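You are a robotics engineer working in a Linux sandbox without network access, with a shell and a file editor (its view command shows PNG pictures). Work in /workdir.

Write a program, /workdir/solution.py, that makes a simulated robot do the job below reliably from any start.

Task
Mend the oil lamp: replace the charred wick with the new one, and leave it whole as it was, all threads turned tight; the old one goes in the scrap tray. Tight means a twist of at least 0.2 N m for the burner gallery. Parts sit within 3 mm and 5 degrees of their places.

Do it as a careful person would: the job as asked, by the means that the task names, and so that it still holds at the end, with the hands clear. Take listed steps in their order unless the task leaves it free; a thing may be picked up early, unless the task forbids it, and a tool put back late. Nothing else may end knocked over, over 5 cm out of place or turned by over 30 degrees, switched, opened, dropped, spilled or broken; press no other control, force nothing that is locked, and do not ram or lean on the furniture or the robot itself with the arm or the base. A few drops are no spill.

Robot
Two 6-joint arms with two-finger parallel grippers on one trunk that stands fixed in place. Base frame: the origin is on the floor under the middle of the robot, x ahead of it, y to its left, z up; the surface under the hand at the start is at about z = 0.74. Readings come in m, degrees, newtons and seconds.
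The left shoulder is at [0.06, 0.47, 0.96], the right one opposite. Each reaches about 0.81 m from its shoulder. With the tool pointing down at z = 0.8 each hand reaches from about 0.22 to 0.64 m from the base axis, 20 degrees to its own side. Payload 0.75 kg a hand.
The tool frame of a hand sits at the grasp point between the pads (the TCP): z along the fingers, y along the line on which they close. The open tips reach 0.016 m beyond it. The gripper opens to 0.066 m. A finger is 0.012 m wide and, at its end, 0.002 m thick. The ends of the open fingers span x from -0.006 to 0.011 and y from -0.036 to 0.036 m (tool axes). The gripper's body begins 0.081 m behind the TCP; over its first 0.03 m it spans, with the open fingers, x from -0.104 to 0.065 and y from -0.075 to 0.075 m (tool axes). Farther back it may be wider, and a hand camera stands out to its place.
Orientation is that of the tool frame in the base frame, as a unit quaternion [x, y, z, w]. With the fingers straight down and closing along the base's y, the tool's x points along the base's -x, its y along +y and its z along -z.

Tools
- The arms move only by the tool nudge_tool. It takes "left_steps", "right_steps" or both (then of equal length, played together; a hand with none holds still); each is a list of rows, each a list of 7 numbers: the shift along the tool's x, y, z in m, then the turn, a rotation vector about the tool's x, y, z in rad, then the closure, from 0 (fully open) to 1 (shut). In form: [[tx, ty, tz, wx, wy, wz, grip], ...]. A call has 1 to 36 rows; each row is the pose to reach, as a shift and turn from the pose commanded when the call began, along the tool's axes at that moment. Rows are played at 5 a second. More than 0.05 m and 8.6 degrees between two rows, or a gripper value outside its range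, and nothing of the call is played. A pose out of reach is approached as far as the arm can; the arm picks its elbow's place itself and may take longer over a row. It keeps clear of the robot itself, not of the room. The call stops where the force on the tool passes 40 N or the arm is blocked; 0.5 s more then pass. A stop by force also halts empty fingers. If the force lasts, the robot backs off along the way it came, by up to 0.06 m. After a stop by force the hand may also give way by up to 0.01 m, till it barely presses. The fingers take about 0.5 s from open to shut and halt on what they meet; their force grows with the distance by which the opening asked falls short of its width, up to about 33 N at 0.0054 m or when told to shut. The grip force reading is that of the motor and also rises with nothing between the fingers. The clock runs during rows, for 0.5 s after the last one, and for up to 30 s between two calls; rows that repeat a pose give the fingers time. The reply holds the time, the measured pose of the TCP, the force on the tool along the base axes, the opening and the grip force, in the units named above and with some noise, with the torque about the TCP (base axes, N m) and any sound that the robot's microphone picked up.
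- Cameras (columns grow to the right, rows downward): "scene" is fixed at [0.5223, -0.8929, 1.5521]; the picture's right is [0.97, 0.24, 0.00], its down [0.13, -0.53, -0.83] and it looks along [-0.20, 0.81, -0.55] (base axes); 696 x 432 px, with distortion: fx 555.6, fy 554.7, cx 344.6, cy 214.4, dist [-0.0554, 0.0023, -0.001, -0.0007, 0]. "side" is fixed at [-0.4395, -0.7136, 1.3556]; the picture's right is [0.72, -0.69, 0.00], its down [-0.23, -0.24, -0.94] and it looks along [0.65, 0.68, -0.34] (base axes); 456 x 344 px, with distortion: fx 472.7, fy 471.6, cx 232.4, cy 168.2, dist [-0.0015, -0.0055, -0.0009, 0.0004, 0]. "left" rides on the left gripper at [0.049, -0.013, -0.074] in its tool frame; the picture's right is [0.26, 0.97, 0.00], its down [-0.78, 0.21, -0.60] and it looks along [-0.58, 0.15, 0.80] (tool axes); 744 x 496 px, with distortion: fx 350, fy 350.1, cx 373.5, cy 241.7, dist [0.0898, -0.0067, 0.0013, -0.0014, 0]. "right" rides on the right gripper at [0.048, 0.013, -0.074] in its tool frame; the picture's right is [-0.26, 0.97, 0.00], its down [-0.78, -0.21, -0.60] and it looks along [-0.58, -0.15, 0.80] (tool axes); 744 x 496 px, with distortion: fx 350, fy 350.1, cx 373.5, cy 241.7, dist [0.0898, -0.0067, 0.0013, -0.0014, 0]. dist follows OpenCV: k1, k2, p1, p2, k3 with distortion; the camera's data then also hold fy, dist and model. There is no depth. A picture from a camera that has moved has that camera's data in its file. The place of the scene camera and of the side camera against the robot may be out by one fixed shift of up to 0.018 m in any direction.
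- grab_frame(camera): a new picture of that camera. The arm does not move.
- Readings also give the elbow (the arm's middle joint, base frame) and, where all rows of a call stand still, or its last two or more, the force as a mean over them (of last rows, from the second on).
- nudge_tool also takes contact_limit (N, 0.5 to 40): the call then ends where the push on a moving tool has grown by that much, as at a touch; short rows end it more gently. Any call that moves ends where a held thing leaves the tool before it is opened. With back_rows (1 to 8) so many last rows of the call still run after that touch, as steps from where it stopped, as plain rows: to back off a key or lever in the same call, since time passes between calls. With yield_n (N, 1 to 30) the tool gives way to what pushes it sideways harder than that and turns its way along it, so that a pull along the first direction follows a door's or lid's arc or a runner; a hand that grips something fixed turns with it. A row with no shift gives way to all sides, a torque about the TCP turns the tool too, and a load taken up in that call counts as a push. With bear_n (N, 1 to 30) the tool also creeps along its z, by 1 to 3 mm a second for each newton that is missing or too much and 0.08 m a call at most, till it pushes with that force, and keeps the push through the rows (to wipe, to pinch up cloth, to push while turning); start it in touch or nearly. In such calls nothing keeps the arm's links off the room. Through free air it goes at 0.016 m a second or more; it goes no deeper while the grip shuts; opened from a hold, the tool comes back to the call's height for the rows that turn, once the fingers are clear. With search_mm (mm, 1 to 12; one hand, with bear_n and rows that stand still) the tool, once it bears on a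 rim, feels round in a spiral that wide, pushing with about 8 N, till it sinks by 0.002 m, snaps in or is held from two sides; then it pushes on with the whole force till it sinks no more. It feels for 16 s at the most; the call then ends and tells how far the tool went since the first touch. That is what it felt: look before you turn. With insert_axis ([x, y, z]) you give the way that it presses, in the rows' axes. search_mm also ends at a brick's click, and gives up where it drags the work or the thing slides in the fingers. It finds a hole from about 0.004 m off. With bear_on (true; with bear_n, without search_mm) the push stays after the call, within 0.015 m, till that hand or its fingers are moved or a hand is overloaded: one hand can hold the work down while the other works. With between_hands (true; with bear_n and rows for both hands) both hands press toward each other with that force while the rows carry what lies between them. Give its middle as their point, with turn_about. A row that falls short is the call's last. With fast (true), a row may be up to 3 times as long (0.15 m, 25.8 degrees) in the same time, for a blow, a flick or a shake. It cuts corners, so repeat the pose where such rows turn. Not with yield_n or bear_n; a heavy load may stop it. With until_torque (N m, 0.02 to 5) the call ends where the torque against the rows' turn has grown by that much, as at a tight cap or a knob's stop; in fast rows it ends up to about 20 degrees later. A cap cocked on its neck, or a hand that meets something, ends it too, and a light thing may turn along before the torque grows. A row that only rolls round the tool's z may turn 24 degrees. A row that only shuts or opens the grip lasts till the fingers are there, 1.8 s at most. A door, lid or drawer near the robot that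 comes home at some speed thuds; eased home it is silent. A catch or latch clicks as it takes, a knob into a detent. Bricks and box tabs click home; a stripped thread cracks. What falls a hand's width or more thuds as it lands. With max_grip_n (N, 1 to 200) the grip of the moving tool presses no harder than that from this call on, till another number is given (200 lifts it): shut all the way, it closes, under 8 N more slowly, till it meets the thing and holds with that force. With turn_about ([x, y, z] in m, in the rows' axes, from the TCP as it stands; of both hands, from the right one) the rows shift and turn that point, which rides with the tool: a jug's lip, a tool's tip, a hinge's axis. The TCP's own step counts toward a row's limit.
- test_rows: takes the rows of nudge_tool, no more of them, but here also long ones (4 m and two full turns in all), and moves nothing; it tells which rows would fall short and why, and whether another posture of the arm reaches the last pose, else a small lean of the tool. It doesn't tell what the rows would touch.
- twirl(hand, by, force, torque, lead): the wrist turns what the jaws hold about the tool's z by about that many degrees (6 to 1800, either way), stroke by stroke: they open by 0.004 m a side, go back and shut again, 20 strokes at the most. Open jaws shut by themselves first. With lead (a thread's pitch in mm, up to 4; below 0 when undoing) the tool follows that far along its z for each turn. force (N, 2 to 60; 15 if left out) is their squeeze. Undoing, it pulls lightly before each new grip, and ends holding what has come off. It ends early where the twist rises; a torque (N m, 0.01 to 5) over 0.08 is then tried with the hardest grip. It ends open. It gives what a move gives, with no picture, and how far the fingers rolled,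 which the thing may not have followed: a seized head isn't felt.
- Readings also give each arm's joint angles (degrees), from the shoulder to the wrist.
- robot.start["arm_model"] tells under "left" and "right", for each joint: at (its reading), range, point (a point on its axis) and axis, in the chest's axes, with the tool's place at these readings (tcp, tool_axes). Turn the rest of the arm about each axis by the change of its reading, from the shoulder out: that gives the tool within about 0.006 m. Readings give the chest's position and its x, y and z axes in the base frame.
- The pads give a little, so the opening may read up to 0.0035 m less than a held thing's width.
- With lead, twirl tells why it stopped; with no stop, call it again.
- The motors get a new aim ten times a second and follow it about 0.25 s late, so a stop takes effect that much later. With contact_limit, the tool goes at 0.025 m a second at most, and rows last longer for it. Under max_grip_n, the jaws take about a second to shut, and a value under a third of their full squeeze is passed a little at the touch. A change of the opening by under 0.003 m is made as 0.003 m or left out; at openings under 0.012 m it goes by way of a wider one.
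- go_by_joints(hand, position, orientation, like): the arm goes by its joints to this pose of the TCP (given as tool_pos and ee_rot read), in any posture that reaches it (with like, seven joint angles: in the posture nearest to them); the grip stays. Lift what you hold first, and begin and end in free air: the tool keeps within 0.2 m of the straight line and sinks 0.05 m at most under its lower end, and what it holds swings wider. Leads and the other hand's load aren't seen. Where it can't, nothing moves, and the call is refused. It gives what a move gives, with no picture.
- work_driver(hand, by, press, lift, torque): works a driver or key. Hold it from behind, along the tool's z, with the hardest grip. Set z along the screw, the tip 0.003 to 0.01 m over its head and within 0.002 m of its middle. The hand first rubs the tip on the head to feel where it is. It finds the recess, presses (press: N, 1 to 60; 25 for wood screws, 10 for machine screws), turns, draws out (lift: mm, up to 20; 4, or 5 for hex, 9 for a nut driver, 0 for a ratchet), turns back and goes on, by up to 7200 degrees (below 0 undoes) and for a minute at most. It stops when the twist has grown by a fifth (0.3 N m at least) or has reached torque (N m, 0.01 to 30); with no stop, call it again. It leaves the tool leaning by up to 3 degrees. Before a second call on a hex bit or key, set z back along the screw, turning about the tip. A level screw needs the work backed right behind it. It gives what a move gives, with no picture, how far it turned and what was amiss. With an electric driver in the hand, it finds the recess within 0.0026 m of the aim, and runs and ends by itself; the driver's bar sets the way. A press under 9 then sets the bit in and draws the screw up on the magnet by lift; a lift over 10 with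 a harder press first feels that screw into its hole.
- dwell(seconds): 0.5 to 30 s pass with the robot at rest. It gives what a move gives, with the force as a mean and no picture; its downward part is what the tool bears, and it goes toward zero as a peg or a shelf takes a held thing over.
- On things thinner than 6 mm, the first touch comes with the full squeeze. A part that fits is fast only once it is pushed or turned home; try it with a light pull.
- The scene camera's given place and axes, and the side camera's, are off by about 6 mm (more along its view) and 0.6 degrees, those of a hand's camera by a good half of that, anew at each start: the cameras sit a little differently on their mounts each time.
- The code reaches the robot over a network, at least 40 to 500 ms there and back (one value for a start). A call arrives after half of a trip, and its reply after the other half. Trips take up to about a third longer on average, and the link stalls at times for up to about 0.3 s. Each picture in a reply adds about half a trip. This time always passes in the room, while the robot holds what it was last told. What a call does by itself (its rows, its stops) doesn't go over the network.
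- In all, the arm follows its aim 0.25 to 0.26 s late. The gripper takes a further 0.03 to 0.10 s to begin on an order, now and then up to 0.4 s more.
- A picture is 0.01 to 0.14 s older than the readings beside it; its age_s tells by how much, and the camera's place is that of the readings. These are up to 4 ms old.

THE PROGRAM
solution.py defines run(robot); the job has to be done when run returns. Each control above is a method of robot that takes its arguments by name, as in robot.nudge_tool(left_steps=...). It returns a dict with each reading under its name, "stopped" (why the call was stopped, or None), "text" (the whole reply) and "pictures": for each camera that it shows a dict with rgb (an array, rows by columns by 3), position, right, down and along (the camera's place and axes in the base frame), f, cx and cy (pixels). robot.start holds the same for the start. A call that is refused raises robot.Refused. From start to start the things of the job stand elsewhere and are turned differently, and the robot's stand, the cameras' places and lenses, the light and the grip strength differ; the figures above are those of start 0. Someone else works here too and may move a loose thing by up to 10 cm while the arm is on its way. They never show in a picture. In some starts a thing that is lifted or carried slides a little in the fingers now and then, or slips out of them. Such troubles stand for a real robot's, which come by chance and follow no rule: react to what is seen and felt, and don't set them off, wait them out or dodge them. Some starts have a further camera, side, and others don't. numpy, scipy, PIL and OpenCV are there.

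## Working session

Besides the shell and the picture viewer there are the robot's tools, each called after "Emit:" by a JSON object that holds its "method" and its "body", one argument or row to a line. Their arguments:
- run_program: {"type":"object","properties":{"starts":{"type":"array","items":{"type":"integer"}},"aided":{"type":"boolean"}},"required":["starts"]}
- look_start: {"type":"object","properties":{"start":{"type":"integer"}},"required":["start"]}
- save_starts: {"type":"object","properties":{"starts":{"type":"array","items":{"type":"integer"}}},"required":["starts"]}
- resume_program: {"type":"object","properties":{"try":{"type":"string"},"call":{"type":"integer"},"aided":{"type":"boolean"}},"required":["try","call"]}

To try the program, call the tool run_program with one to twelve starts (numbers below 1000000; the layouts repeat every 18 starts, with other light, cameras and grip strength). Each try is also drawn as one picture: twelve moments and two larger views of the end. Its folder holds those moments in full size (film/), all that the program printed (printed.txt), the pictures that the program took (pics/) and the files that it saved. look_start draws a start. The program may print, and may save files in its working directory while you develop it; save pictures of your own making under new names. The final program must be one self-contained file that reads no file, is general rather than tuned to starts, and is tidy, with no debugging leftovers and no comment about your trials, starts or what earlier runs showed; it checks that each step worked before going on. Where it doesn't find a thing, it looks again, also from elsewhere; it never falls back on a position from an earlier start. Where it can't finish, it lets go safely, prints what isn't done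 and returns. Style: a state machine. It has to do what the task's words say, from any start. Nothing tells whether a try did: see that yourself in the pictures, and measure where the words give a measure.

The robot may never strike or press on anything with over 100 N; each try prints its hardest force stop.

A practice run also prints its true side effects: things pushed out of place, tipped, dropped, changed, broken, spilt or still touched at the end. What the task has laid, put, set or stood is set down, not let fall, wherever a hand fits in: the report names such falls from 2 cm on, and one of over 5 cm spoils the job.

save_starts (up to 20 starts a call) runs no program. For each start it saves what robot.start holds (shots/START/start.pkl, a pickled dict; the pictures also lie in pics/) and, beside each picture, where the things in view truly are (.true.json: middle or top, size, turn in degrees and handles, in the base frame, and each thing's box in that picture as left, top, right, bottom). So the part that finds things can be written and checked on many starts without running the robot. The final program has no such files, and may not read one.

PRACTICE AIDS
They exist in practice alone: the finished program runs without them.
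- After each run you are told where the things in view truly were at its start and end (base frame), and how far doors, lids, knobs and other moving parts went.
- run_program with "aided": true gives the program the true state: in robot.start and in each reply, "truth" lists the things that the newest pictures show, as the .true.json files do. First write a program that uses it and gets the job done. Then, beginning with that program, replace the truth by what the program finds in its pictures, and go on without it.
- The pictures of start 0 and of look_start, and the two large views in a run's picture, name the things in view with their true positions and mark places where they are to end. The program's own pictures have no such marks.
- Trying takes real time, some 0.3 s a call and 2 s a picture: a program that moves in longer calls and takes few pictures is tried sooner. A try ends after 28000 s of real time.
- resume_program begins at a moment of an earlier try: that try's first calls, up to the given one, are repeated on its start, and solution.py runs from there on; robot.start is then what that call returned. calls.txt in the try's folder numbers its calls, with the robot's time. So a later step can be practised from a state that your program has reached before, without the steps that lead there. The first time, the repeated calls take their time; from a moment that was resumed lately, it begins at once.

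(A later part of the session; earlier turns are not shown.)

```bash
cd /workdir && cat src/e_job.py
```

```text
# ---------------------------------------------------------------- the job

class State(Enum):
    SURVEY = auto()
    CHOOSE = auto()
    SEARCH = auto()
    GRASP = auto()
    UNSCREW = auto()
    LIFT = auto()
    SET_DOWN = auto()
    INSERT = auto()
    TIGHTEN = auto()
    RECOVER = auto()
    FINISH = auto()


class Job:
    """The state machine. Each state is the method of that name, which returns the next state."""
    MOST_TROUBLES = 5
    LEANS = np.array([0, 10, 20, 28, 36]) * DEG
    ROLL_LIMIT = 140 * DEG
    THREAD_LENGTH, PITCH = 4 * MM, 2 * MM
    TIGHT = 0.36        # N m as read at the wrist
    LIGHT_GRIP = 9      # N; a harder one on the thin tube pinches the wick inside it

    def __init__(self, robot):
        self.robot = robot
        self.hands = [Hand(robot, "left"), Hand(robot, "right")]
        self.bench = Bench(self.hands)
        self.hand, self.calibrated = self.hands[0], []
        self.part = self.origin = self.goal = None      # what is being moved, what it rested on, what it is to rest on
        self.lean = 0.0
        self.threaded = self.tight = True

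    def run(self):
        state, troubles = State.SURVEY, 0
        while state is not State.FINISH and troubles <= self.MOST_TROUBLES:
            try:
                state = getattr(self, state.name.lower())()
            except (Trouble, self.robot.Refused) as trouble:
                print("%s: %s" % (state.name.lower(), trouble))
                state, troubles = State.RECOVER, troubles + 1
        self.finish()

    # ----- getting about

    def travel(self, goal):
        way = self.bench.route(self.hand, goal)
        if way is None:
            raise Trouble("no clear way for the %s hand" % self.hand.name)
        self.hand.move(*way)

    def draw_up(self):
        """Go straight up until the hand, and what it holds, is clear of everything."""
        hand, bench = self.hand, self.bench
        poses = [hand.pose.raised(lift) for lift in np.arange(0.03, 0.2, 0.01)]
        poses = [pose for pose in poses if hand.reaches(pose, 15 * DEG)] or [hand.pose]
        hand.move(next((pose for pose in poses if bench.clearance([pose], hand.gap, bench.load(hand)) > 15 * MM),
                       poses[-1]), speed=0.04, learn=False)

    def aside(self, hand, forward=0.24, inward=0.05, heading=0.0):
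        """A pose above everything on the bench, given from the hand's shoulder."""
        side = -np.sign(hand.chain.shoulder[1])
        return Pose(hand.chain.shoulder * [1, 1, 0] + [forward, side * inward, MAT_Z + 0.32], tool_down(side * heading))

    def view(self, aim, turn, back, height, lean=0.0):
        """Go to face a place from that far back, or farther if need be; tells whether there is such a pose."""
        hand = self.hand
        heading = hand.azimuth(aim) + turn
        for extra in lattice(np.arange(0, 0.3, 0.05), [0, 0.06]):
            place = aim * [1, 1, 0] - (back + extra[0]) * ahead(heading - turn / 2) + UP * (MAT_Z + height + extra[1])
            pose = Pose(place, tool_down(heading, lean))
            if self.bench.clearance([pose], hand.gap, self.bench.load(hand)) > 25 * MM and hand.reaches(pose):
                way = self.bench.route(hand, pose)
                if way:
                    hand.move(*way)
                    return True
        return False

    def use(self, hand):
        """Make this the working hand: the other one goes aside, and this one learns its errors."""
        if hand is not self.hand:
            self.travel(self.aside(self.hand))
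            self.hand = hand
        if hand not in self.calibrated:
            self.calibrate()
            self.calibrated.append(hand)

    def calibrate(self):
        """Look at the lamp from several sides, fitting all pictures so far after each one."""
        hand, bench = self.hand, self.bench
        pictures, prior = self.find_board()
        for turn, back, height, lean in ((-25, 0.15, 0.22, 0), (25, 0.14, 0.14, 12), (-50, 0.1, 0.2, 0), (0, 0.1, 0.3, 0)):
            if self.view(bench.lamp.pose.p, turn * DEG, back, height, lean * DEG):
                picture = hand.snapshot()
                if not self.calibrated:
                    bench.centre_mat(pictures + [picture])
                if bench.calibrate(hand, pictures + [picture], True, prior):
                    pictures.append(picture)
        if len(pictures) < 3:
            raise Trouble("the %s camera does not make out the lamp" % hand.name)

    def find_board(self):
        """Look from one side after another until the mat and the lamp are made out.

        Gives that picture in a list, and what the filter held before it."""
        hand, bench = self.hand, self.bench
        for forward, inward, heading in ((0.24, 0.17, 60), (0.22, 0.3, 35), (0.2, 0.1, 35), (0.22, 0.36, 75), (0.2, 0.25, 5)):
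            hand.move(self.aside(hand, forward, inward, heading * DEG))
            picture = hand.snapshot()
            if not self.calibrated:
                mat = find_mat([picture])
                lamp = mat and find_lamp(picture, mat)
                if not lamp:
                    continue
                bench.adopt(np.r_[mat.p[:2], 0, lamp.p[:2], bench.state[5:]])
            prior = bench.state, bench.cov
            if bench.calibrate(hand, [picture], rough=True):
                return [picture], prior
        raise Trouble("the lamp is not found")

    def find(self, thing):
        """Look for a thing where it last was, then round there, then all over the board."""
        bench = self.bench
        aims = [bench.mat.pose.apply(np.array([0, y, 0])) for y in (-0.2, -0.1, 0.1, 0.2, -0.28, 0.28, 0)]
        if thing.offset:
            aims = [thing.pose.p + shift for shift in ([0, 0, 0], [0.07, 0, 0], [-0.07, 0, 0])] + aims
        for turn in (0, 35, -35):
            for aim in aims:
                if self.view(aim, turn * DEG, 0.04, 0.22) and bench.spot(thing, bench.look(self.hand)):
                    return
        raise Trouble("the %s is not found" % thing.name)

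    # ----- planning

    def rise(self, part, foot):
        """How far a part has to go straight up from this place before it can be carried."""
        if apart(foot, self.bench.lamp.pose.p) > 10 * MM:
            return 0.08
        return max([LAMP.height] + [other.seat + other.shape.height for other in self.bench.stack()
                                    if other is not part]) + 15 * MM - part.seat

    def way_to_carry(self, part, *feet):
        """The hand and the lean of its fingers that can hold the part at all these places, or None."""
        leans = self.LEANS[:1] if part is self.bench.gallery else self.LEANS
        ways = [(hand, lean) for lean in leans for hand in self.hands]
        for hand, lean in sorted(ways, key=lambda way: way[1] + 9 * DEG * (way[0] is not self.hand)):
            if all(self.bench.stance(hand, part, part.held(lean), foot, self.rise(part, foot)) for foot in feet):
                return hand, lean
        return None

    def end_of(self, part):
        """What the part is to rest on in the end, and where its foot then is."""
        if part is self.bench.old_wick:
            return self.bench.tray, self.bench.tray.pose.p + UP * TRAY_FLOOR
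        return self.bench.lamp, self.bench.lamp.pose.p + UP * part.seat

    def missing(self):
        """The parts that are not yet as they should be, in the order in which they go to their ends."""
        return [part for part in self.bench.parts
                if part.on is not self.end_of(part)[0] or part is self.bench.gallery and not self.tight]

    def free_place(self):
        """A place on the mat for the held part, out of the way, from which it can be taken to its end."""
        bench, part = self.bench, self.part
        feet = bench.mat.pose.apply(lattice(*(np.arange(-half + 0.035, half - 0.035, 0.015) for half in MAT_HALF), [0]))
        room = np.min([apart(feet, other.pose.p) - other.bulk[0, 0] for other in bench.known([part])], 0) - part.bulk[0, 0]
        if part is bench.old_wick:
            cost = np.max([apart(feet, hand.chain.shoulder) for hand in self.hands], 0)
        else:
            side = np.sign(self.hand.chain.shoulder[1])
            wanted = bench.lamp.pose.p + [0.045, side * (0.27 if part is bench.chimney else 0.13), 0]
            cost = abs(feet - wanted) @ [0.3, 1, 0]
        cost += 2 * np.maximum(30 * MM - room, 0)
        for foot in [feet[i] for i in np.argsort(cost) if room[i] > 20 * MM][:150]:
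            if (bench.stance(self.hand, part, part.offset, foot, self.rise(part, foot))
                    and self.way_to_carry(part, foot, self.end_of(part)[1])):
                return foot
        raise Trouble("no place to put down the " + part.name)

    # ----- handling

    def holds(self):
        return self.hand.closure == 1 and abs(self.hand.gap - self.part.width) < 3.5 * MM

    def check_hold(self):
        """Make sure that the part is still in the fingers, and see how it sits there."""
        if not self.holds():
            raise Trouble("the %s has left the fingers" % self.part.name)
        picture = self.bench.look(self.hand)
        if not self.bench.measure_held(self.part, picture):
            print("the %s is hard to make out in the fingers" % self.part.name)
        return picture

    def hover_height(self):
        """How far over its grasp the hand's fingertips are clear of the part and of what it sits among."""
        part = self.part
        top = max(other.pose.p[2] + other.shape.height for other in (self.bench.stack() if part.on is self.bench.lamp else [part]))
        return top + 22 * MM - part.pose.p[2] - part.grip

    def release(self, on, foot):
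        """Let go of the part, which stands at this place, draw back and see that it stands there."""
        hand, part = self.hand, self.part
        hand.relax()
        hand.open(part.width + 14 * MM)
        part.put(on, Pose(foot))
        hand.move(hand.pose.raised(self.hover_height()), speed=0.05)
        hand.open()
        return self.bench.measure(part, self.bench.look(hand), (1.5, 1.5, 1.5 if on is self.bench.lamp else 0.3))

    def regrip(self, roll, height):
        """Take the gallery, whose foot is at that height in the lamp, anew with the wrist at this roll."""
        hand, bench, part = self.hand, self.bench, self.part
        hand.relax()
        hand.open()
        part.on, part.offset = bench.lamp, Pose(UP * height)
        hand.twist(roll - hand.roll)
        bench.doubt_lamp(1.5 * MM)
        bench.look(hand)
        hand.settle(Pose(part.pose.p, rot(UP * hand.heading)) @ part.held(0).inv(), within=0.7 * MM)
        hand.shut()
        if not self.holds():
            raise Trouble("the gallery is not in the fingers")
        part.put(hand, Pose(part.pose.p, rot(UP * hand.heading)))

    def press(self, force=7.0):
        """Bear down on the held part, so that the lamp does not turn with it."""
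        self.hand.follow([self.hand.pose], push=force)

    def comes_up(self):
        """Whether the held part follows a short pull; if not, it is let down again."""
        hand = self.hand
        hand.relax()
        start = hand.pose
        for pull in (4 * MM, 7 * MM):
            hand.move(start.raised(pull), speed=0.02, learn=False)
            if hand.wrench[2] < -6.5:
                break
            if hand.pose.p[2] - start.p[2] > 2.5 * MM:
                return True
        hand.move(start, speed=0.02, learn=False)
        self.bench.doubt_lamp(2 * MM)
        return False

    # ----- the states

    def survey(self):
        self.hands[1].move(self.aside(self.hands[1]))
        self.use(self.hands[0])
        picture = self.bench.look(self.hand)
        for thing in (self.bench.tray, self.bench.new_wick):
            if not self.bench.spot(thing, picture):
                self.find(thing)
        return State.CHOOSE

    def choose(self):
        """Decide from where the parts are which one to move next, where to, and with which hand."""
        bench, missing = self.bench, self.missing()
        if not missing:
            return State.FINISH
        in_the_way = [part for part in bench.stack() if bench.parts.index(part) > bench.parts.index(missing[0])]
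        self.part = part = in_the_way[-1] if in_the_way else missing[0]
        self.goal, foot = self.end_of(part)
        way = None if in_the_way else self.way_to_carry(part, part.pose.p, foot)
        if way is None:
            self.goal, way = bench.mat, self.way_to_carry(part, part.pose.p)
        if way is None:
            raise Trouble("neither hand can take the " + part.name)
        self.use(way[0])
        self.lean = way[1]
        return State.GRASP

    def search(self):
        """Look for the part: in the lamp if it was last there or over it, else on the board."""
        bench, part = self.bench, self.part
        if apart(part.pose.p, bench.lamp.pose.p) < 40 * MM:
            part.on, part.offset = bench.lamp, Pose(UP * part.seat)
            for turn in (0, 30, -30):
                if (self.view(part.pose.p, turn * DEG, 0.02, part.seat + part.shape.height + 0.04)
                        and bench.measure(part, bench.look(self.hand), (1.5, 1.5, 2))):
                    return State.CHOOSE
            part.put(bench.mat, bench.lamp.pose)
        self.find(part)
        return State.CHOOSE

    def grasp(self):
        hand, bench, part = self.hand, self.bench, self.part
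        for approach in range(2):
            grasp = bench.stance(hand, part, part.held(self.lean), part.pose.p, self.rise(part, part.pose.p))
            if grasp is None:
                return State.CHOOSE
            if approach == 0:
                self.travel(grasp.raised(self.hover_height()))
                before, picture = part.pose, bench.look(hand)
                seen = bench.measure(part, picture, (1, 1, 0.5) if part.on is bench.lamp else (3, 3, 0.3))
                if not seen and (part.on is bench.lamp or not bench.spot(part, picture)):
                    raise Trouble("the %s is not where it was" % part.name)
                if apart(before.p, part.pose.p) > 10 * MM:
                    return State.CHOOSE
        hand.open(part.width + 18 * MM)
        hand.settle(grasp.raised(self.hover_height()), within=0.8 * MM)
        if hand.lower(grasp.raised(1 * MM), 15 * MM):
            raise Trouble("the fingers met something beside the " + part.name)
        hand.settle(grasp, within=0.8 * MM, tries=2)
        standing = Pose(part.pose.p, rot(UP * hand.heading))
        hand.shut(self.LIGHT_GRIP if part is bench.tube and part.on is bench.lamp else 200)
        if not self.holds():
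            raise Trouble("the %s is not in the fingers" % part.name)
        self.origin = part.on
        part.put(hand, standing)
        part.offset.p[1] = 0
        if part is bench.gallery and self.origin is bench.lamp:
            return State.TIGHTEN if self.goal is bench.lamp else State.UNSCREW if self.threaded else State.LIFT
        return State.LIFT

    def unscrew(self):
        hand, part = self.hand, self.part
        needed, turned = 2 * np.pi * self.THREAD_LENGTH / self.PITCH + 110 * DEG, 0.0
        self.tight = False
        for _ in range(8):
            self.press()
            if turned == 0:
                for step in (5 * DEG, 10 * DEG, 10 * DEG):
                    hand.twist(step)
                    turned += step
            stroke = min(self.ROLL_LIMIT - hand.roll, max(needed - turned, self.ROLL_LIMIT))
            hand.twist(stroke)
            turned += stroke
            if turned > needed - 10 * DEG and self.comes_up():
                self.threaded = False
                part.put(hand, Pose(self.bench.lamp.pose.p + UP * (part.seat + self.THREAD_LENGTH + 4 * MM), rot(UP * hand.heading)))
                return State.LIFT
            self.regrip(-self.ROLL_LIMIT, part.seat + min(turned / (2 * np.pi) * self.PITCH, self.THREAD_LENGTH))
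        raise Trouble("the gallery does not come off its thread")

    def lift(self):
        hand, bench, part = self.hand, self.bench, self.part
        rise = self.rise(part, part.pose.p) if self.origin is bench.lamp else 15 * MM
        top = hand.pose.raised(rise)
        if self.origin is bench.lamp and not self.comes_up():
            raise Trouble("the %s sticks in the lamp" % part.name)
        hand.move(top, speed=0.05)
        bench.doubt_lamp(1 * MM)
        if abs(hand.roll) > 90 * DEG:
            hand.twist(-hand.roll)
        picture = self.check_hold()
        if part is bench.tube and self.origin is bench.lamp:
            hand.shut()
            if bench.old_wick.on is bench.lamp and bench.wick_in_tube(picture):
                print("the wick has come along with its tube, which goes back")
                self.goal = bench.lamp
        return State.INSERT if self.goal is bench.lamp else State.SET_DOWN

    def set_down(self):
        hand, bench, part = self.hand, self.bench, self.part
        foot = self.free_place() if self.goal is bench.mat else self.end_of(part)[1]
        for approach in range(2):
            pose = bench.stance(hand, part, part.offset, foot, self.rise(part, foot))
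            if pose is None:
                self.goal = bench.mat
                return State.SET_DOWN
            if approach == 0:
                self.travel(pose.raised(25 * MM))
                picture = self.check_hold()
                if self.goal is bench.tray and not bench.tray_surrounds(foot, picture):
                    self.find(bench.tray)
                    return State.SET_DOWN
        hand.move(pose.raised(5 * MM), speed=0.05)
        if not hand.lower(pose.raised(-9 * MM), 2.5 * MM):
            raise Trouble("nothing bears the " + part.name)
        if not self.release(self.goal, np.r_[part.pose.p[:2], foot[2]]):
            return State.SEARCH
        return State.CHOOSE

    def insert(self):
        """Lower the part onto the lamp. Where it catches, lift it a little, look, and try again close by."""
        hand, bench, part = self.hand, self.bench, self.part
        guide = {bench.tube: bench.stack()[:1], bench.gallery: [bench.tube]}.get(part, [bench.lamp])[0]
        rest = part.seat + self.THREAD_LENGTH * (part is bench.gallery)
        pose = bench.stance(hand, part, part.offset, self.end_of(part)[1], self.rise(part, bench.lamp.pose.p))
        if pose is None:
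            self.goal = bench.mat
            return State.SET_DOWN
        axes = rot(UP * bearing((pose @ part.offset).R[:, 0]))

        def holding_at(height, shift=0.0):
            centre = (guide if height > part.entry - 6 * MM else bench.lamp).pose.p
            return Pose(np.r_[centre[:2], MAT_Z + height] + shift, axes) @ part.offset.inv()

        self.travel(holding_at(part.seat + self.rise(part, bench.lamp.pose.p)))
        self.check_hold()
        if hand.lower(holding_at(part.entry + 4 * MM), 10 * MM):
            hand.move(hand.pose.raised(4 * MM), speed=0.03, learn=False)
        for attempt in range(12):
            self.check_hold()
            height = part.pose.p[2] - MAT_Z
            shift = 0.5 * MM * np.sqrt(max(attempt - 1, 0)) * ahead(2.4 * attempt)
            hand.settle(holding_at(height, shift), part.offset.p, tries=6 if height > part.entry else 2)
            caught = (height > part.entry - 3 * MM and hand.lower(hand.pose.raised(part.entry - 4 * MM - height), 4.5 * MM)
                      or hand.lower(holding_at(rest + 3 * MM), 7 * MM) or hand.lower(holding_at(rest - 8 * MM), 3 * MM))
            bench.doubt_lamp(0.7 * MM)
            if caught:
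                self.check_hold()
                if part.pose.p[2] - MAT_Z < rest + 2 * MM:
                    break
            hand.move(hand.pose.raised(4 * MM), speed=0.03, learn=False)
        else:
            raise Trouble("the %s does not go into its place" % part.name)
        if part is bench.gallery:
            return State.TIGHTEN
        self.release(bench.lamp, self.end_of(part)[1])
        return State.CHOOSE

    def tighten(self):
        hand, bench, part = self.hand, self.bench, self.part
        self.threaded, turned = True, 0.0
        for _ in range(8):
            self.press(4.0)
            before = hand.roll
            ran = hand.twist(-self.ROLL_LIMIT - hand.roll, until_torque=0.15)
            turned += before - hand.roll
            if not ran:
                self.press()
                while hand.wrench[5] < self.TIGHT and hand.roll > -self.ROLL_LIMIT - 25 * DEG:
                    hand.twist(-2 * DEG)
                if hand.wrench[5] >= self.TIGHT:
                    self.tight = True
                    break
            self.regrip(self.ROLL_LIMIT, part.seat + max(self.THREAD_LENGTH - turned / (2 * np.pi) * self.PITCH, 0))
        else:
            raise Trouble("the gallery does not get tight")
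        hand.relax()
        hand.open()
        hand.twist(-hand.roll)
        bench.doubt_lamp(1.5 * MM)
        self.release(bench.lamp, self.end_of(part)[1])
        return State.CHOOSE

    def recover(self):
        """Get the hand clear. A part that is still held is put down unless it is seated; any other is looked for."""
        hand, bench, part = self.hand, self.bench, self.part
        if part is None:
            return State.SURVEY
        if part.on is hand:
            seated = np.linalg.norm(part.pose.p - bench.lamp.pose.raised(part.seat).p) < self.THREAD_LENGTH + 2 * MM
            if hand.gap > 8 * MM and not seated:
                self.draw_up()
                self.goal = bench.mat
                return State.SET_DOWN
            part.put(bench.mat, Pose(np.r_[part.pose.p[:2], MAT_Z]))
        hand.relax()
        hand.open(max(hand.gap, part.width + 14 * MM))
        self.draw_up()
        hand.open()
        return State.SEARCH

    def finish(self):
        hand = self.hand
        hand.open()
        self.draw_up()
        self.travel(self.aside(hand))
        for part in self.missing():
            print("not done: the %s is not in its place" % part.name)


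def run(robot):
    Job(robot).run()
```

```bash
cd /workdir && cat dev/hook.py && cat dev/lg && cat dev/x1.py && cat dev/sub.py && cat dev/lib.py && ls runs | tail -30
```

```text
# ---- dev only
import pickle as _pk, time as _tm, traceback as _tb
np.set_printoptions(precision=2, suppress=True, linewidth=200, floatmode='fixed')
RESUME=None; SNAPS=[]; SPY=None; JOB=None; TAG=['']
class Spy:
    def __init__(s,r):
        s.r=r; s.start=r.start; s.Refused=r.Refused; s.n=0; s.t=0; s.log=[]; s.truth={}; s.fresh=set(); s.old=[]
        if RESUME:
            import glob,json,os
            d='/workdir/runs/'+RESUME[0]; _,log,st=_pk.load(open(d+'/log.pkl','rb'))
            def pic(b): j=json.load(open(b+'.json')); j['rgb']=cv2.imread(b+'.png')[...,::-1].copy(); return j
            s.start=dict(st,pictures={k:pic(d+'/pics/000_'+k) for k in ('left','right','scene','side') if os.path.exists(d+'/pics/000_'+k+'.png')})
            fs=sorted((f for f in glob.glob(d+'/pics/*.png') if not os.path.basename(f).startswith('000')),key=lambda f:int(os.path.basename(f).split('_')[0]))
            for k,kw,rep in log[:RESUME[1]]:
                s.old.append((k,kw,dict(rep,pictures={kw['camera']:pic(fs.pop(0)[:-4])}) if k=='grab_frame' else rep))
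        s.note(s.start)
    def note(s,rep):
        if rep.get('pictures'): s.fresh=set()
        for t in rep.get('truth',[]): s.truth[t['name']]=t; s.fresh.add(t['name'])
        s.t=rep.get('time',s.t)
    def __getattr__(s,k):
        def f(**kw):
            if s.n<len(s.old):
                assert s.old[s.n][0]==k,(s.n,k); rep=s.old[s.n][2]
                for a in kw:
                    if a.endswith('steps') and (np.shape(kw[a])!=np.shape(s.old[s.n][1][a]) or abs(np.array(kw[a])-s.old[s.n][1][a]).max()>3e-4): P('REPLAY DIFFERS')
            else: rep=getattr(s.r,k)(**kw)
            s.n+=1; s.note(rep); s.log.append((k,kw,{a:b for a,b in rep.items() if a!='pictures'}))
            extra=[l for l in rep['text'].split('\n') if not l.startswith(('time','left','right','chest','taken'))]
            if extra or rep['stopped']: P('[%s]'%k,rep['stopped'],extra)
            return rep
        return f
LOG=open('log.txt','w')
def P(*a): print('%3d %5.0f'%(SPY.n,SPY.t),*a,file=LOG,flush=True)
def wrap(cls,name,after):
    f=getattr(cls,name)
    def g(self,*a,**k):
        r=f(self,*a,**k); after(self,r,*a,**k); return r
    setattr(cls,name,g)
def state_wrap(name):
    f=getattr(Job,name)
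    def g(self):
        TAG[0]=name+' '+(self.part.name if self.part and name!='choose' else ''); P('==',TAG[0],self.hand.name,'lean %.0f'%(self.lean/DEG),'->',self.goal and self.goal.name)
        try: return f(self)
        except Exception as e:
            P('!!',repr(e))
            if SPY.truth:
                SPY.grab_frame(camera='scene'); P('  WHERE',[(k,*(np.array(t['centre'])*1e3).round().astype(int).tolist(),t.get('tilt')) for k,t in SPY.truth.items() if k in SPY.fresh and 'centre' in t and k not in('leaflet','parts board')])
            raise
    setattr(Job,name,g)
for _s in State: state_wrap(_s.name.lower())
def _cal(b,ok,hand,pics,rough=False,prior=None):
    c,su,s=b.last; pic=pics[-1]; L=SPY.truth.get('oil lamp')
    P('   cal','ok ' if ok else 'BAD','mat %d/%d lamp %d/%d'%(*c[0],*c[1]),'sur %.0f'%su,'dlamp',s[3:5]*1e3,'local',s[-6:-3]*1e3,'lamp-mat',b.mat.pose.inv().apply(b.lamp.pose.p)[:2]*1e3,'n',len(pics),'err',hand.error[:6]/DEG if len(pics)>1 else '')
    SNAPS.append(dict(n=SPY.n,tag=TAG[0],hand=hand.name,gain=hand.gain,pose=(pic.pose.p,pic.pose.R),tool=(pic.tool.p,pic.tool.R),gap=pic.gap,ok=ok,
      things={t.name:(t.pose.p,t.pose.R,t.on and t.on.name) for t in b.known()+[b.mat]},truth={k:SPY.truth[k] for k in SPY.fresh}))
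wrap(Bench,'calibrate',_cal)
TN={'chimney':'lamp chimney','lamp':'oil lamp'}
def true_foot(name):
    t=SPY.truth.get(TN.get(name,name))
    return None if t is None or TN.get(name,name) not in SPY.fresh else np.r_[t['centre'][:2],t['foot_top_z'][0]]
def _fit(b,r,part,pic,guess,slack,tilt):
    pose,q=r; tf=true_foot(part.name); L=SPY.truth.get('oil lamp'); extra=''
    if tf is not None and L: extra='err %s tilt %s'%((pose.p-b.lamp.pose.p-tf+np.r_[L['centre'][:2],MAT_Z])*1e3,SPY.truth[TN.get(part.name,part.name)]['tilt'])
    rel=pic.tool.inv()@pose
    P('   fit',part.name,'q %.2f'%q,'d',(pose.p-guess.p)*1e3,'axis',pose.R[:2,2]/DEG,'rel lamp',(pose.p-b.lamp.pose.p)*1e3,('in tool %s'%(rel.p*1e3)) if part.on in b.hands else '',extra)
wrap(Bench,'fit',_fit)
def _follow(h,r,poses,push=0.0,**k):
    e=h.pose.minus(poses[-1]); P('      go z %.1f'%((h.pose.p[2]-MAT_Z)*1e3),'off',(e[:3]@rot(UP*h.azimuth(h.pose.p)))*1e3,'%.2f'%(np.linalg.norm(e[3:5])/DEG),'W',h.wrench,'gap %.1f'%(h.gap*1e3),'push' if push else '')
wrap(Hand,'follow',_follow)
wrap(Hand,'twist',lambda h,r,a,**k:P('      twist %.0f roll %.1f'%(a/DEG,h.roll/DEG),'z %.1f'%((h.pose.p[2]-MAT_Z)*1e3),'W',h.wrench,'gap %.1f'%(h.gap*1e3),k or '',r))
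wrap(Hand,'shut',lambda h,r,*a:P('      shut gap %.1f'%(h.gap*1e3),'grip',h.reply[h.name+'_finger_force'],'W',h.wrench))
wrap(Hand,'lower',lambda h,r,g,s:P('     lower ->',r))
wrap(Bench,'spot',lambda b,r,t,p:P('   spot',t.name,r,r and t.pose.p*1e3))
def _look(b,r,hand,rough=False):
    if SPY.truth: P('       truth',[(k.split()[-1],*(np.array(SPY.truth[k]['centre'])*1e3).round().astype(int).tolist(),int(SPY.truth[k]['yaw'])) for k in ('oil lamp','burner gallery') if k in SPY.fresh])
wrap(Bench,'look',_look)
def run(robot):
    global SPY,JOB
    SPY=Spy(robot)
    try: JOB=Job(SPY); JOB.run()
    except Exception: P(_tb.format_exc()); raise
    finally: _pk.dump((SNAPS,SPY.log,{k:v for k,v in robot.start.items() if k!='pictures'}),open('log.pkl','wb')); print('calls',SPY.n,'time',SPY.t,'cpu %.0f'%_tm.process_time())
#!/bin/bash
# lg RUN [from to] : compact log
f=$(ls -d /workdir/runs/$1* | head -1)/log.txt
grep -v truth $f | awk -v a=${2:-0} -v b=${3:-99999} '($1+0>=a && $1+0<=b) || $1 !~ /^[0-9]+$/' | sed 's/  */ /g; s/\[ /[/g' | cut -c1-${W:-170}

RESUME=('016_start7',131)
_shut=Hand.shut
def _exp(h):
    if SPY.n<RESUME[1]: return _shut(h)
    def z(tag): 
        SPY.grab_frame(camera='left'); print(tag,'tcp %.1f'%((h.pose.p[2]-MAT_Z)*1e3),'gap',h.gap,h.reply['left_finger_force'],[(SPY.truth[k]['foot_top_z'][0],SPY.truth[k]['centre'][:2],SPY.truth[k]['yaw']) for k in ('wick tube','charred wick')])
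    h.closure=1.0; h.play([h.q_command]*8,max_grip_n=200); z('shut')
    start=h.pose; h.relax(); h.move(start.raised(12*MM),speed=0.03); z('up')
    for f in (22,16,12,9,6,4):
        h.play([h.q_command]*10,max_grip_n=f); z(f)
    raise SystemExit
Hand.shut=_exp
A,B,C,D,E=['/workdir/src/'+f for f in ('a_geom.py','b_vision.py','c_arm.py','d_bench.py','e_job.py')]; H='/workdir/dev/hook.py'
def sub(p,a,b):
    s=open(p).read(); assert s.count(a)==1,(p,a,s.count(a)); open(p,'w').write(s.replace(a,b))
"""offline helpers"""
import pickle,json,glob,numpy as np,cv2,os,sys,time
exec(''.join(open(f).read() for f in sorted(glob.glob('/workdir/src/*.py'))))
np.set_printoptions(precision=2,suppress=True,linewidth=200,floatmode='fixed',sign=' ')
def rundir(r): return sorted(glob.glob('/workdir/runs/%s*'%r))[0]
def pic_data(r,n,cam=None):
    d=rundir(r); calls=[int(l.split()[0]) for l in open(d+'/calls.txt') if 'grab_frame' in l]
    fs=sorted((f for f in glob.glob(d+'/pics/*.png') if not os.path.basename(f).startswith('000')),key=lambda f:int(os.path.basename(f).split('_')[0]))
    b=fs[calls.index(n)][:-4]; d=json.load(open(b+'.json')); d['rgb']=cv2.imread(b+'.png')[...,::-1].copy(); return d
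def load(r): return pickle.load(open(rundir(r)+'/log.pkl','rb'))
def snap_pic(r,s):
    p=Picture(pic_data(r,s['n'],s['hand']),s['gain']); p.pose=Pose(*s['pose']); p.tool=Pose(*s['tool']); p.mask_fingers(p.tool.inv()@p.pose,s['gap']); return p
def sheet(T,cols=5,name='m'):
    while len(T)%cols: T.append(T[0]*0)
    cv2.imwrite('/workdir/pics/%s.jpg'%name,np.vstack([np.hstack(T[i:i+cols]) for i in range(0,len(T),cols)])[...,::-1],[1,90])
none=lambda p,e:np.zeros(len(p),bool)
def tile(p,pts,tag,size=320,dots=True,pad=12):
    uv=p.project(pts); uv=uv[p.inside(uv)]; c=(uv.min(0)+uv.max(0))/2; half=int(np.ptp(uv,axis=0).max()/2+pad); k=size/2/half
    M=np.array([[-k,0,size/2+k*c[0]],[0,-k,size/2+k*c[1]]]); im=cv2.warpAffine((255*np.clip(p.rgb/255,0,1)**0.8).astype(np.uint8),M,(size,size),flags=cv2.INTER_CUBIC)
    if dots:
        for u,v in uv@M[:,:2].T+M[:,2]: cv2.circle(im,(int(u*16),int(v*16)),12,(255,0,255),-1,cv2.LINE_AA,4)
    cv2.putText(im,tag,(3,14),0,0.5,(255,255,0)); return im
def plot(series,title='',w=560,h=340,xl=None,yl=None):
    """series: list of (x,y,rgb)"""
    im=np.full((h,w,3),255,np.uint8); X=np.concatenate([np.ravel(s[0]) for s in series]); Y=np.concatenate([np.ravel(s[1]) for s in series])
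    xl=xl or (X.min(),X.max()+1e-9); yl=yl or (Y.min(),Y.max()+1e-9)
    fx=lambda x:int(40+(x-xl[0])/(xl[1]-xl[0])*(w-50)); fy=lambda y:int(h-20-(y-yl[0])/(yl[1]-yl[0])*(h-40))
    def ticks(a,b):
        s=10**np.floor(np.log10((b-a)/4)); s*=next(m for m in (1,2,5,10) if (b-a)/s/m<=8); return np.arange(np.ceil(a/s),np.floor(b/s)+1)*s
    for t in ticks(*xl): cv2.line(im,(fx(t),20),(fx(t),h-20),(220,)*3); cv2.putText(im,'%g'%round(t,4),(fx(t)-12,h-5),0,0.4,(0,0,0))
    for t in ticks(*yl): cv2.line(im,(40,fy(t)),(w-10,fy(t)),(220,)*3); cv2.putText(im,'%g'%round(t,4),(2,fy(t)+4),0,0.4,(0,0,0))
    for x,y,c in series:
        for a,b in zip(np.ravel(x),np.ravel(y)): cv2.circle(im,(fx(a),fy(b)),2,c,-1)
    cv2.putText(im,title,(44,14),0,0.5,(0,0,0)); return im
013_start0
014_start0
015_start1
015_start2
015_start3
015_start4
015_start5
015_start6
016_start1
016_start14
016_start2
016_start4
016_start5
016_start6
016_start7
016_start8
017_start7
018_start7
019_start10
019_start11
019_start12
019_start13
019_start15
019_start16
019_start17
019_start19
019_start2
019_start20
019_start7
019_start9
```

```bash
cd /workdir && for r in 019_start2 019_start12 019_start15; do echo "=== $r"; W=200 dev/lg $r 17 32 | grep -v "cal ok"; done; echo; W=200 dev/lg 019_start19 345 361 | grep -v "cal ok"
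```

```text
=== 019_start2
 17 40 go z 274.9 off [-0.73 -0.65 0.90] 0.11 W [4.15 -5.05 1.64 0.08 0.09 0.01] gap 66.1 
 18 40 fit chimney q 0.63 d [-0.20 -0.12 0.48] axis [-0.09 0.07] rel lamp [-0.20 -0.12 104.48] err [-0.20 -0.12 0.48] tilt 0
 20 43 go z 263.9 off [-0.35 -0.12 1.48] 0.02 W [2.04 -2.35 1.74 0.12 0.08 0.00] gap 56.0 
 21 45 go z 248.9 off [0.51 -0.31 -0.52] 0.15 W [0.37 -0.65 1.96 0.14 0.06 0.01] gap 56.0 
 22 47 go z 234.3 off [-0.01 -0.25 -2.20] 0.37 W [0.39 -0.44 1.44 0.10 0.08 -0.04] gap 56.0 
 23 49 go z 223.3 off [-0.12 -0.16 -0.21] 0.13 W [0.63 -0.83 1.89 0.10 0.04 0.01] gap 56.0 
 23 49 lower -> False
 24 51 shut gap 38.0 grip 21.8 W [0.62 -1.18 6.93 0.15 0.01 0.03]
 24 51 == lift chimney left lean 0 -> mat
 25 52 go z 222.6 off [-0.05 -0.29 0.00] 0.12 W [1.80 -1.60 1.60 0.05 0.08 0.02] gap 38.0 
 26 53 go z 226.2 off [-0.50 -0.07 -0.40] 0.15 W [0.92 -0.67 -2.40 -0.03 -0.04 -0.02] gap 38.0 
 27 56 go z 279.2 off [1.50 -0.08 -0.90] 0.14 W [-3.87 4.38 -3.33 -0.07 -0.12 -0.02] gap 38.0 
 28 56 fit chimney q 0.66 d [1.02 -0.31 0.25] axis [-0.29 -0.02] rel lamp [1.60 -0.84 161.35] in tool [0.65 0.57 117.85] err [0.60 0.16 0.35] tilt 0
 28 56 fit chimney q 0.65 d [1.01 -0.33 0.25] axis [-0.28 -0.01] rel lamp [1.60 -0.86 161.35] in tool [0.63 0.55 117.85] err [0.60 0.14 0.35] tilt 0
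 28 56 == set_down chimney left lean 0 -> mat
 29 59 [nudge_tool] stopped in row 5 (left hand): the held thing left the tool; the commanded pose is now the measured one ['stopped in row 5 (left hand): the held thing left the tool; the commanded p
 29 59 !! Trouble('the left arm was stopped: stopped in row 5 (left hand): the held thing left the tool; the commanded pose is now the measured one')
 30 59 WHERE [('new wick', 287, -9, 772, 0), ('wick tube', 360, 125, 862, 0), ('flame spreader', 360, 125, 882, 0), ('lamp chimney', 360, 124, 926, 0), ('burner gallery', 360, 125, 856, 0), ('charred 
 30 59 == recover chimney left lean 0 -> mat
 31 60 go z 313.3 off [0.23 0.08 -0.09] 0.06 W [2.40 -2.60 1.30 0.08 0.10 0.02] gap 0.0 
=== 019_start12
 18 43 go z 276.5 off [0.14 -0.14 1.93] 0.03 W [-0.74 0.96 -2.62 -0.11 -0.06 -0.01] gap 56.0 
 19 45 go z 273.5 off [-0.07 0.04 -1.07] 0.01 W [4.35 -5.19 1.63 0.08 0.12 -0.03] gap 56.0 
 20 47 go z 261.8 off [-0.38 -0.54 0.79] 0.12 W [3.27 -4.25 1.83 0.10 0.07 0.04] gap 56.0 
 21 49 go z 245.9 off [0.20 0.35 -2.63] 0.33 W [-0.02 -0.18 1.37 -0.01 0.03 0.02] gap 56.0 
 22 51 go z 237.0 off [0.32 0.43 0.93] 0.18 W [4.05 -4.19 1.49 0.07 0.12 0.03] gap 56.0 
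 23 53 go z 220.8 off [-0.27 -0.01 -2.78] 0.50 W [0.60 -0.76 1.93 0.11 0.09 0.02] gap 56.0 
 23 53 lower -> False
 24 54 go z 222.5 off [0.33 -0.15 -0.08] 0.08 W [-1.91 2.95 -1.73 -0.13 -0.08 -0.05] gap 56.0 
 25 57 shut gap 38.2 grip 21.1 W [-1.53 1.83 -0.15 -0.14 -0.05 0.01]
 25 57 == lift chimney left lean 0 -> mat
 26 58 go z 223.0 off [0.07 -0.06 0.00] 0.01 W [-0.50 1.70 -0.10 0.01 0.05 0.00] gap 38.2 
 27 60 go z 225.6 off [-0.66 -0.38 -1.39] 0.27 W [-0.49 0.74 -3.51 -0.12 -0.11 0.01] gap 38.2 
 28 62 go z 277.5 off [0.38 0.20 -3.02] 0.36 W [-2.34 3.44 -3.57 -0.11 -0.09 0.01] gap 37.1 
 29 62 fit chimney q 0.49 d [1.18 -1.11 -5.27] axis [-0.30 0.12] rel lamp [0.90 -0.59 153.67] in tool [0.22 0.14 123.69] err [-0.10 -0.59 3.67] tilt 0
 29 62 fit chimney q 0.64 d [1.51 -1.44 -8.77] axis [-0.57 0.33] rel lamp [1.23 -0.91 150.18] in tool [-0.28 0.16 127.18] err [0.23 -0.91 0.18] tilt 0
 29 62 == set_down chimney left lean 0 -> mat
 30 66 [nudge_tool] stopped in row 5 (left hand): the held thing left the tool; the commanded pose is now the measured one ['stopped in row 5 (left hand): the held thing left the tool; the commanded p
 30 66 !! Trouble('the left arm was stopped: stopped in row 5 (left hand): the held thing left the tool; the commanded pose is now the measured one')
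 31 66 WHERE [('new wick', 289, -11, 772, 0), ('wick tube', 361, 126, 862, 0), ('flame spreader', 360, 125, 882, 1), ('lamp chimney', 345, 111, 930, 20), ('burner gallery', 360, 125, 856, 0), ('charre
 31 66 == recover chimney left lean 0 -> mat
 32 67 go z 313.7 off [-0.12 -0.01 -0.10] 0.04 W [1.10 -1.50 1.70 0.02 0.09 0.00] gap 0.0 
=== 019_start15
 18 42 go z 262.9 off [0.54 0.02 1.59] 0.15 W [4.28 -4.87 1.47 0.09 0.05 0.02] gap 56.1 
 19 44 go z 249.5 off [-0.55 -0.07 0.72] 0.03 W [0.63 -0.66 1.49 0.05 -0.01 -0.02] gap 56.1 
 20 46 go z 236.0 off [-0.14 -0.16 -0.18] 0.01 W [0.59 -0.59 1.64 0.14 0.03 -0.03] gap 56.1 
 21 48 go z 223.0 off [0.16 -0.13 -0.63] 0.02 W [0.72 -0.50 1.94 0.12 0.06 0.02] gap 56.1 
 21 48 lower -> False
 22 50 shut gap 37.7 grip 32.5 W [1.15 -1.44 8.56 0.15 -0.08 0.01]
 22 50 == lift chimney left lean 0 -> mat
 23 51 go z 222.3 off [0.01 -0.14 -0.00] 0.01 W [-1.80 1.40 -2.30 -0.06 -0.05 0.00] gap 37.7 
 24 53 go z 225.2 off [-0.38 0.36 -1.04] 0.17 W [0.21 -0.14 -3.43 -0.15 -0.02 0.01] gap 37.7 
 25 56 [nudge_tool] stopped in row 9 (left hand): the held thing left the tool; the commanded pose is now the measured one ['stopped in row 9 (left hand): the held thing left the tool; the commanded p
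 25 56 !! Trouble('the left arm was stopped: stopped in row 9 (left hand): the held thing left the tool; the commanded pose is now the measured one')
 26 56 WHERE [('new wick', 359, -21, 772, 0), ('wick tube', 359, 124, 862, 0), ('flame spreader', 360, 125, 882, 0), ('lamp chimney', 373, 138, 930, 18), ('burner gallery', 360, 125, 856, 0), ('charre
 26 56 == recover chimney left lean 0 -> mat
 27 57 go z 279.8 off [-0.36 0.05 -0.11] 0.12 W [-0.50 1.60 -1.70 -0.10 -0.07 0.01] gap 0.0 
 29 61 go z 308.5 off [-0.88 0.28 -1.32] 0.34 W [-4.40 4.66 -2.92 -0.09 -0.10 -0.01] gap 51.7 
 30 63 == search chimney left lean 0 -> mat
 31 66 go z 342.0 off [0.65 0.40 -1.97] 0.18 W [-0.10 -0.13 -2.48 -0.06 -0.11 0.02] gap 65.6 
 32 66 fit chimney q 0.19 d [1.15 -2.67 -0.11] axis [-0.01 -0.00] rel lamp [1.15 -2.67 103.89] err [-11.85 -15.67 4.89] tilt 18

346 670 fit burner gallery q 0.82 d [0.09 -0.25 -0.14] axis [0.00 -0.01] rel lamp [0.09 -0.25 86.86] err [0.09 -0.25 -0.14] tilt 0
346 670 == choose left lean 0 -> lamp
346 670 == grasp chimney left lean 0 -> lamp
347 675 go z 170.1 off [0.37 0.63 0.34] 0.07 W [0.30 0.01 1.77 0.04 0.07 0.00] gap 65.9 
348 675 fit chimney q 0.73 d [0.13 -0.15 0.04] axis [-0.26 0.42] rel lamp [51.63 262.41 -0.16] err [-0.37 -0.59 -0.16] tilt 0
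350 679 go z 169.6 off [0.34 -0.11 0.01] 0.09 W [-0.82 0.35 -0.95 0.00 -0.04 0.00] gap 56.0 
351 680 go z 170.0 off [0.05 -0.29 0.17] 0.02 W [3.99 -0.90 -0.51 0.02 0.10 0.00] gap 56.0 
352 682 go z 158.4 off [1.27 0.16 1.21] 0.11 W [0.28 0.07 1.53 0.03 0.08 -0.02] gap 56.0 
353 685 go z 144.7 off [1.06 -0.18 0.28] 0.14 W [0.30 -0.26 1.80 0.00 0.08 0.00] gap 56.0 
354 687 go z 132.1 off [1.07 -0.18 0.51] 0.14 W [0.29 -0.24 1.89 0.04 0.13 -0.01] gap 56.0 
355 689 go z 119.2 off [-0.38 -0.12 0.33] 0.18 W [0.48 -0.24 1.94 0.02 0.15 0.01] gap 56.0 
355 689 lower -> False
356 691 shut gap 38.1 grip 27.3 W [-0.97 -0.03 3.13 -0.09 -0.10 0.02]
356 691 == lift chimney left lean 0 -> lamp
357 693 go z 132.4 off [0.67 0.16 -1.28] 0.25 W [-0.13 -0.19 -3.76 -0.06 -0.14 -0.01] gap 37.9 
358 693 fit chimney q 0.76 d [-0.04 0.75 0.07] axis [-0.21 -0.26] rel lamp [51.91 262.81 13.66] in tool [1.89 0.72 118.76] err [-1.09 -0.19 0.66] tilt 0
358 693 fit chimney q 0.75 d [-0.04 0.84 0.08] axis [-0.21 -0.30] rel lamp [51.92 262.89 13.67] in tool [1.90 0.81 118.75] err [-1.08 -0.11 0.67] tilt 0
358 693 == insert chimney left lean 0 -> lamp
359 696 [nudge_tool] stopped in row 8 (left hand): the held thing left the tool; the commanded pose is now the measured one ['stopped in row 8 (left hand): the held thing left the tool; the commanded 
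359 696 !! Trouble('the left arm was stopped: stopped in row 8 (left hand): the held thing left the tool; the commanded pose is now the measured one')
360 696 WHERE [('new wick', 356, 130, 864, 0), ('wick tube', 356, 130, 862, 0), ('flame spreader', 356, 131, 882, 0), ('lamp chimney', 413, 513, 766, 101), ('burner gallery', 357, 130, 856, 0), ('char
360 696 == recover chimney left lean 0 -> lamp
361 698 go z 202.8 off [0.14 -0.48 0.18] 0.11 W [0.80 -0.10 0.30 0.07 0.07 -0.02] gap 0.0 
```

```bash
cd /workdir && sed -n 15,30p runs/019_start15/calls.txt | cut -c1-200; grep -n "shut gap" runs/01[456]_start*/log.txt | awk -F: '!s[$1]++' | cut -c1-150; grep -n "shut gap" runs/019_start*/log.txt | awk -F: '!s[$1]++' | cut -c1-150; cat runs/019_start15/printed.txt | head -20; ls runs/019_start15
```

```text
15 38.1 s nudge_tool
16 38.3 s grab_frame
17 40.0 s nudge_tool
18 41.9 s nudge_tool
19 44.0 s nudge_tool
20 46.0 s nudge_tool
21 47.9 s nudge_tool
22 50.0 s nudge_tool
23 51.0 s nudge_tool
24 52.7 s nudge_tool
25 55.5 s nudge_tool
26 55.6 s grab_frame
27 56.8 s nudge_tool
28 58.4 s nudge_tool
29 60.8 s nudge_tool
30 63.1 s nudge_tool
runs/014_start0/log.txt:36: 24    50       shut gap 37.8 grip 33.2 W [ 2.46 -2.92  0.39 -0.08 -0.05  0.02]
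runs/015_start1/log.txt:33: 21    48       shut gap 38.4 grip 23.3 W [-2.09  2.10  1.70 -0.08  0.08  0.00]
runs/015_start3/log.txt:47: 27    59       shut gap 37.9 grip 30.9 W [ 3.10 -3.41  0.40 -0.08 -0.04  0.00]
runs/016_start1/log.txt:33: 21    49       shut gap 38.5 grip 22.7 W [-2.19  2.46  0.63 -0.11 -0.07  0.02]
runs/016_start14/log.txt:45: 25    64       shut gap 37.7 grip 33.6 W [ 4.50 -3.92  1.06  0.09  0.04  0.00]
runs/016_start2/log.txt:44: 24    50       shut gap 38.0 grip 22.3 W [-0.08  0.07  5.59  0.14  0.00  0.00]
runs/016_start4/log.txt:38: 24    56       shut gap 38.5 grip 19.9 W [ 0.49 -0.80  5.82  0.07 -0.03  0.02]
runs/016_start5/log.txt:38: 24    61       shut gap 38.0 grip 29.3 W [ 1.46 -1.05  8.44  0.03  0.24 -0.03]
runs/016_start6/log.txt:47: 27    63       shut gap 38.4 grip 32.5 W [ 5.17 -6.78  1.28  0.07  0.05  0.01]
runs/016_start7/log.txt:38: 24    50       shut gap 38.0 grip 31.3 W [-2.90  3.60 -0.07  0.04  0.00  0.02]
runs/016_start8/log.txt:45: 25    58       shut gap 37.8 grip 33.1 W [-0.05 -0.61  7.11  0.17  0.10  0.00]
runs/019_start10/log.txt:56: 30    63       shut gap 38.2 grip 32.2 W [ 3.93 -4.10  0.17  0.06  0.06  0.00]
runs/019_start11/log.txt:50: 30    62       shut gap 37.6 grip 32.6 W [ 3.75 -3.37 -0.04  0.01  0.05 -0.06]
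runs/019_start12/log.txt:43: 25    57       shut gap 38.2 grip 21.1 W [-1.53  1.83 -0.15 -0.14 -0.05  0.01]
runs/019_start13/log.txt:34: 22    47       shut gap 38.0 grip 28.7 W [ 3.23 -3.42  0.27  0.10  0.05  0.00]
runs/019_start15/log.txt:36: 22    50       shut gap 37.7 grip 32.5 W [ 1.15 -1.44  8.56  0.15 -0.08  0.01]
runs/019_start16/log.txt:46: 28    59       shut gap 38.2 grip 28.6 W [ 3.76 -4.33  0.08  0.06  0.11 -0.01]
runs/019_start17/log.txt:44: 24    59       shut gap 38.2 grip 33.0 W [ 1.03 -1.20  8.74 -0.01  0.25 -0.02]
runs/019_start19/log.txt:37: 23    54       shut gap 38.2 grip 26.5 W [ 0.18 -0.18  5.74  0.08  0.19  0.04]
runs/019_start2/log.txt:44: 24    51       shut gap 38.0 grip 21.8 W [ 0.62 -1.18  6.93  0.15  0.01  0.03]
runs/019_start20/log.txt:52: 32    68       shut gap 37.8 grip 25.0 W [-1.09  1.41 -0.18  0.00 -0.03 -0.02]
runs/019_start7/log.txt:43: 29    58       shut gap 38.0 grip 30.7 W [ 3.08 -3.80  0.22  0.05  0.04  0.03]
runs/019_start9/log.txt:46: 26    54       shut gap 38.0 grip 32.6 W [ 0.45 -0.97  5.80 -0.14  0.29  0.04]
lift: the left arm was stopped: stopped in row 9 (left hand): the held thing left the tool; the commanded pose is now the measured one
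search: the chimney is not found
search: the chimney is not found
search: the chimney is not found
search: the chimney is not found
search: the chimney is not found
not done: the charred wick is not in its place
not done: the new wick is not in its place
not done: the chimney is not in its place
calls 384 time 825.4 cpu 97
calls.txt
film
film.png
log.pkl
log.txt
pics
printed.txt
solution.py
```

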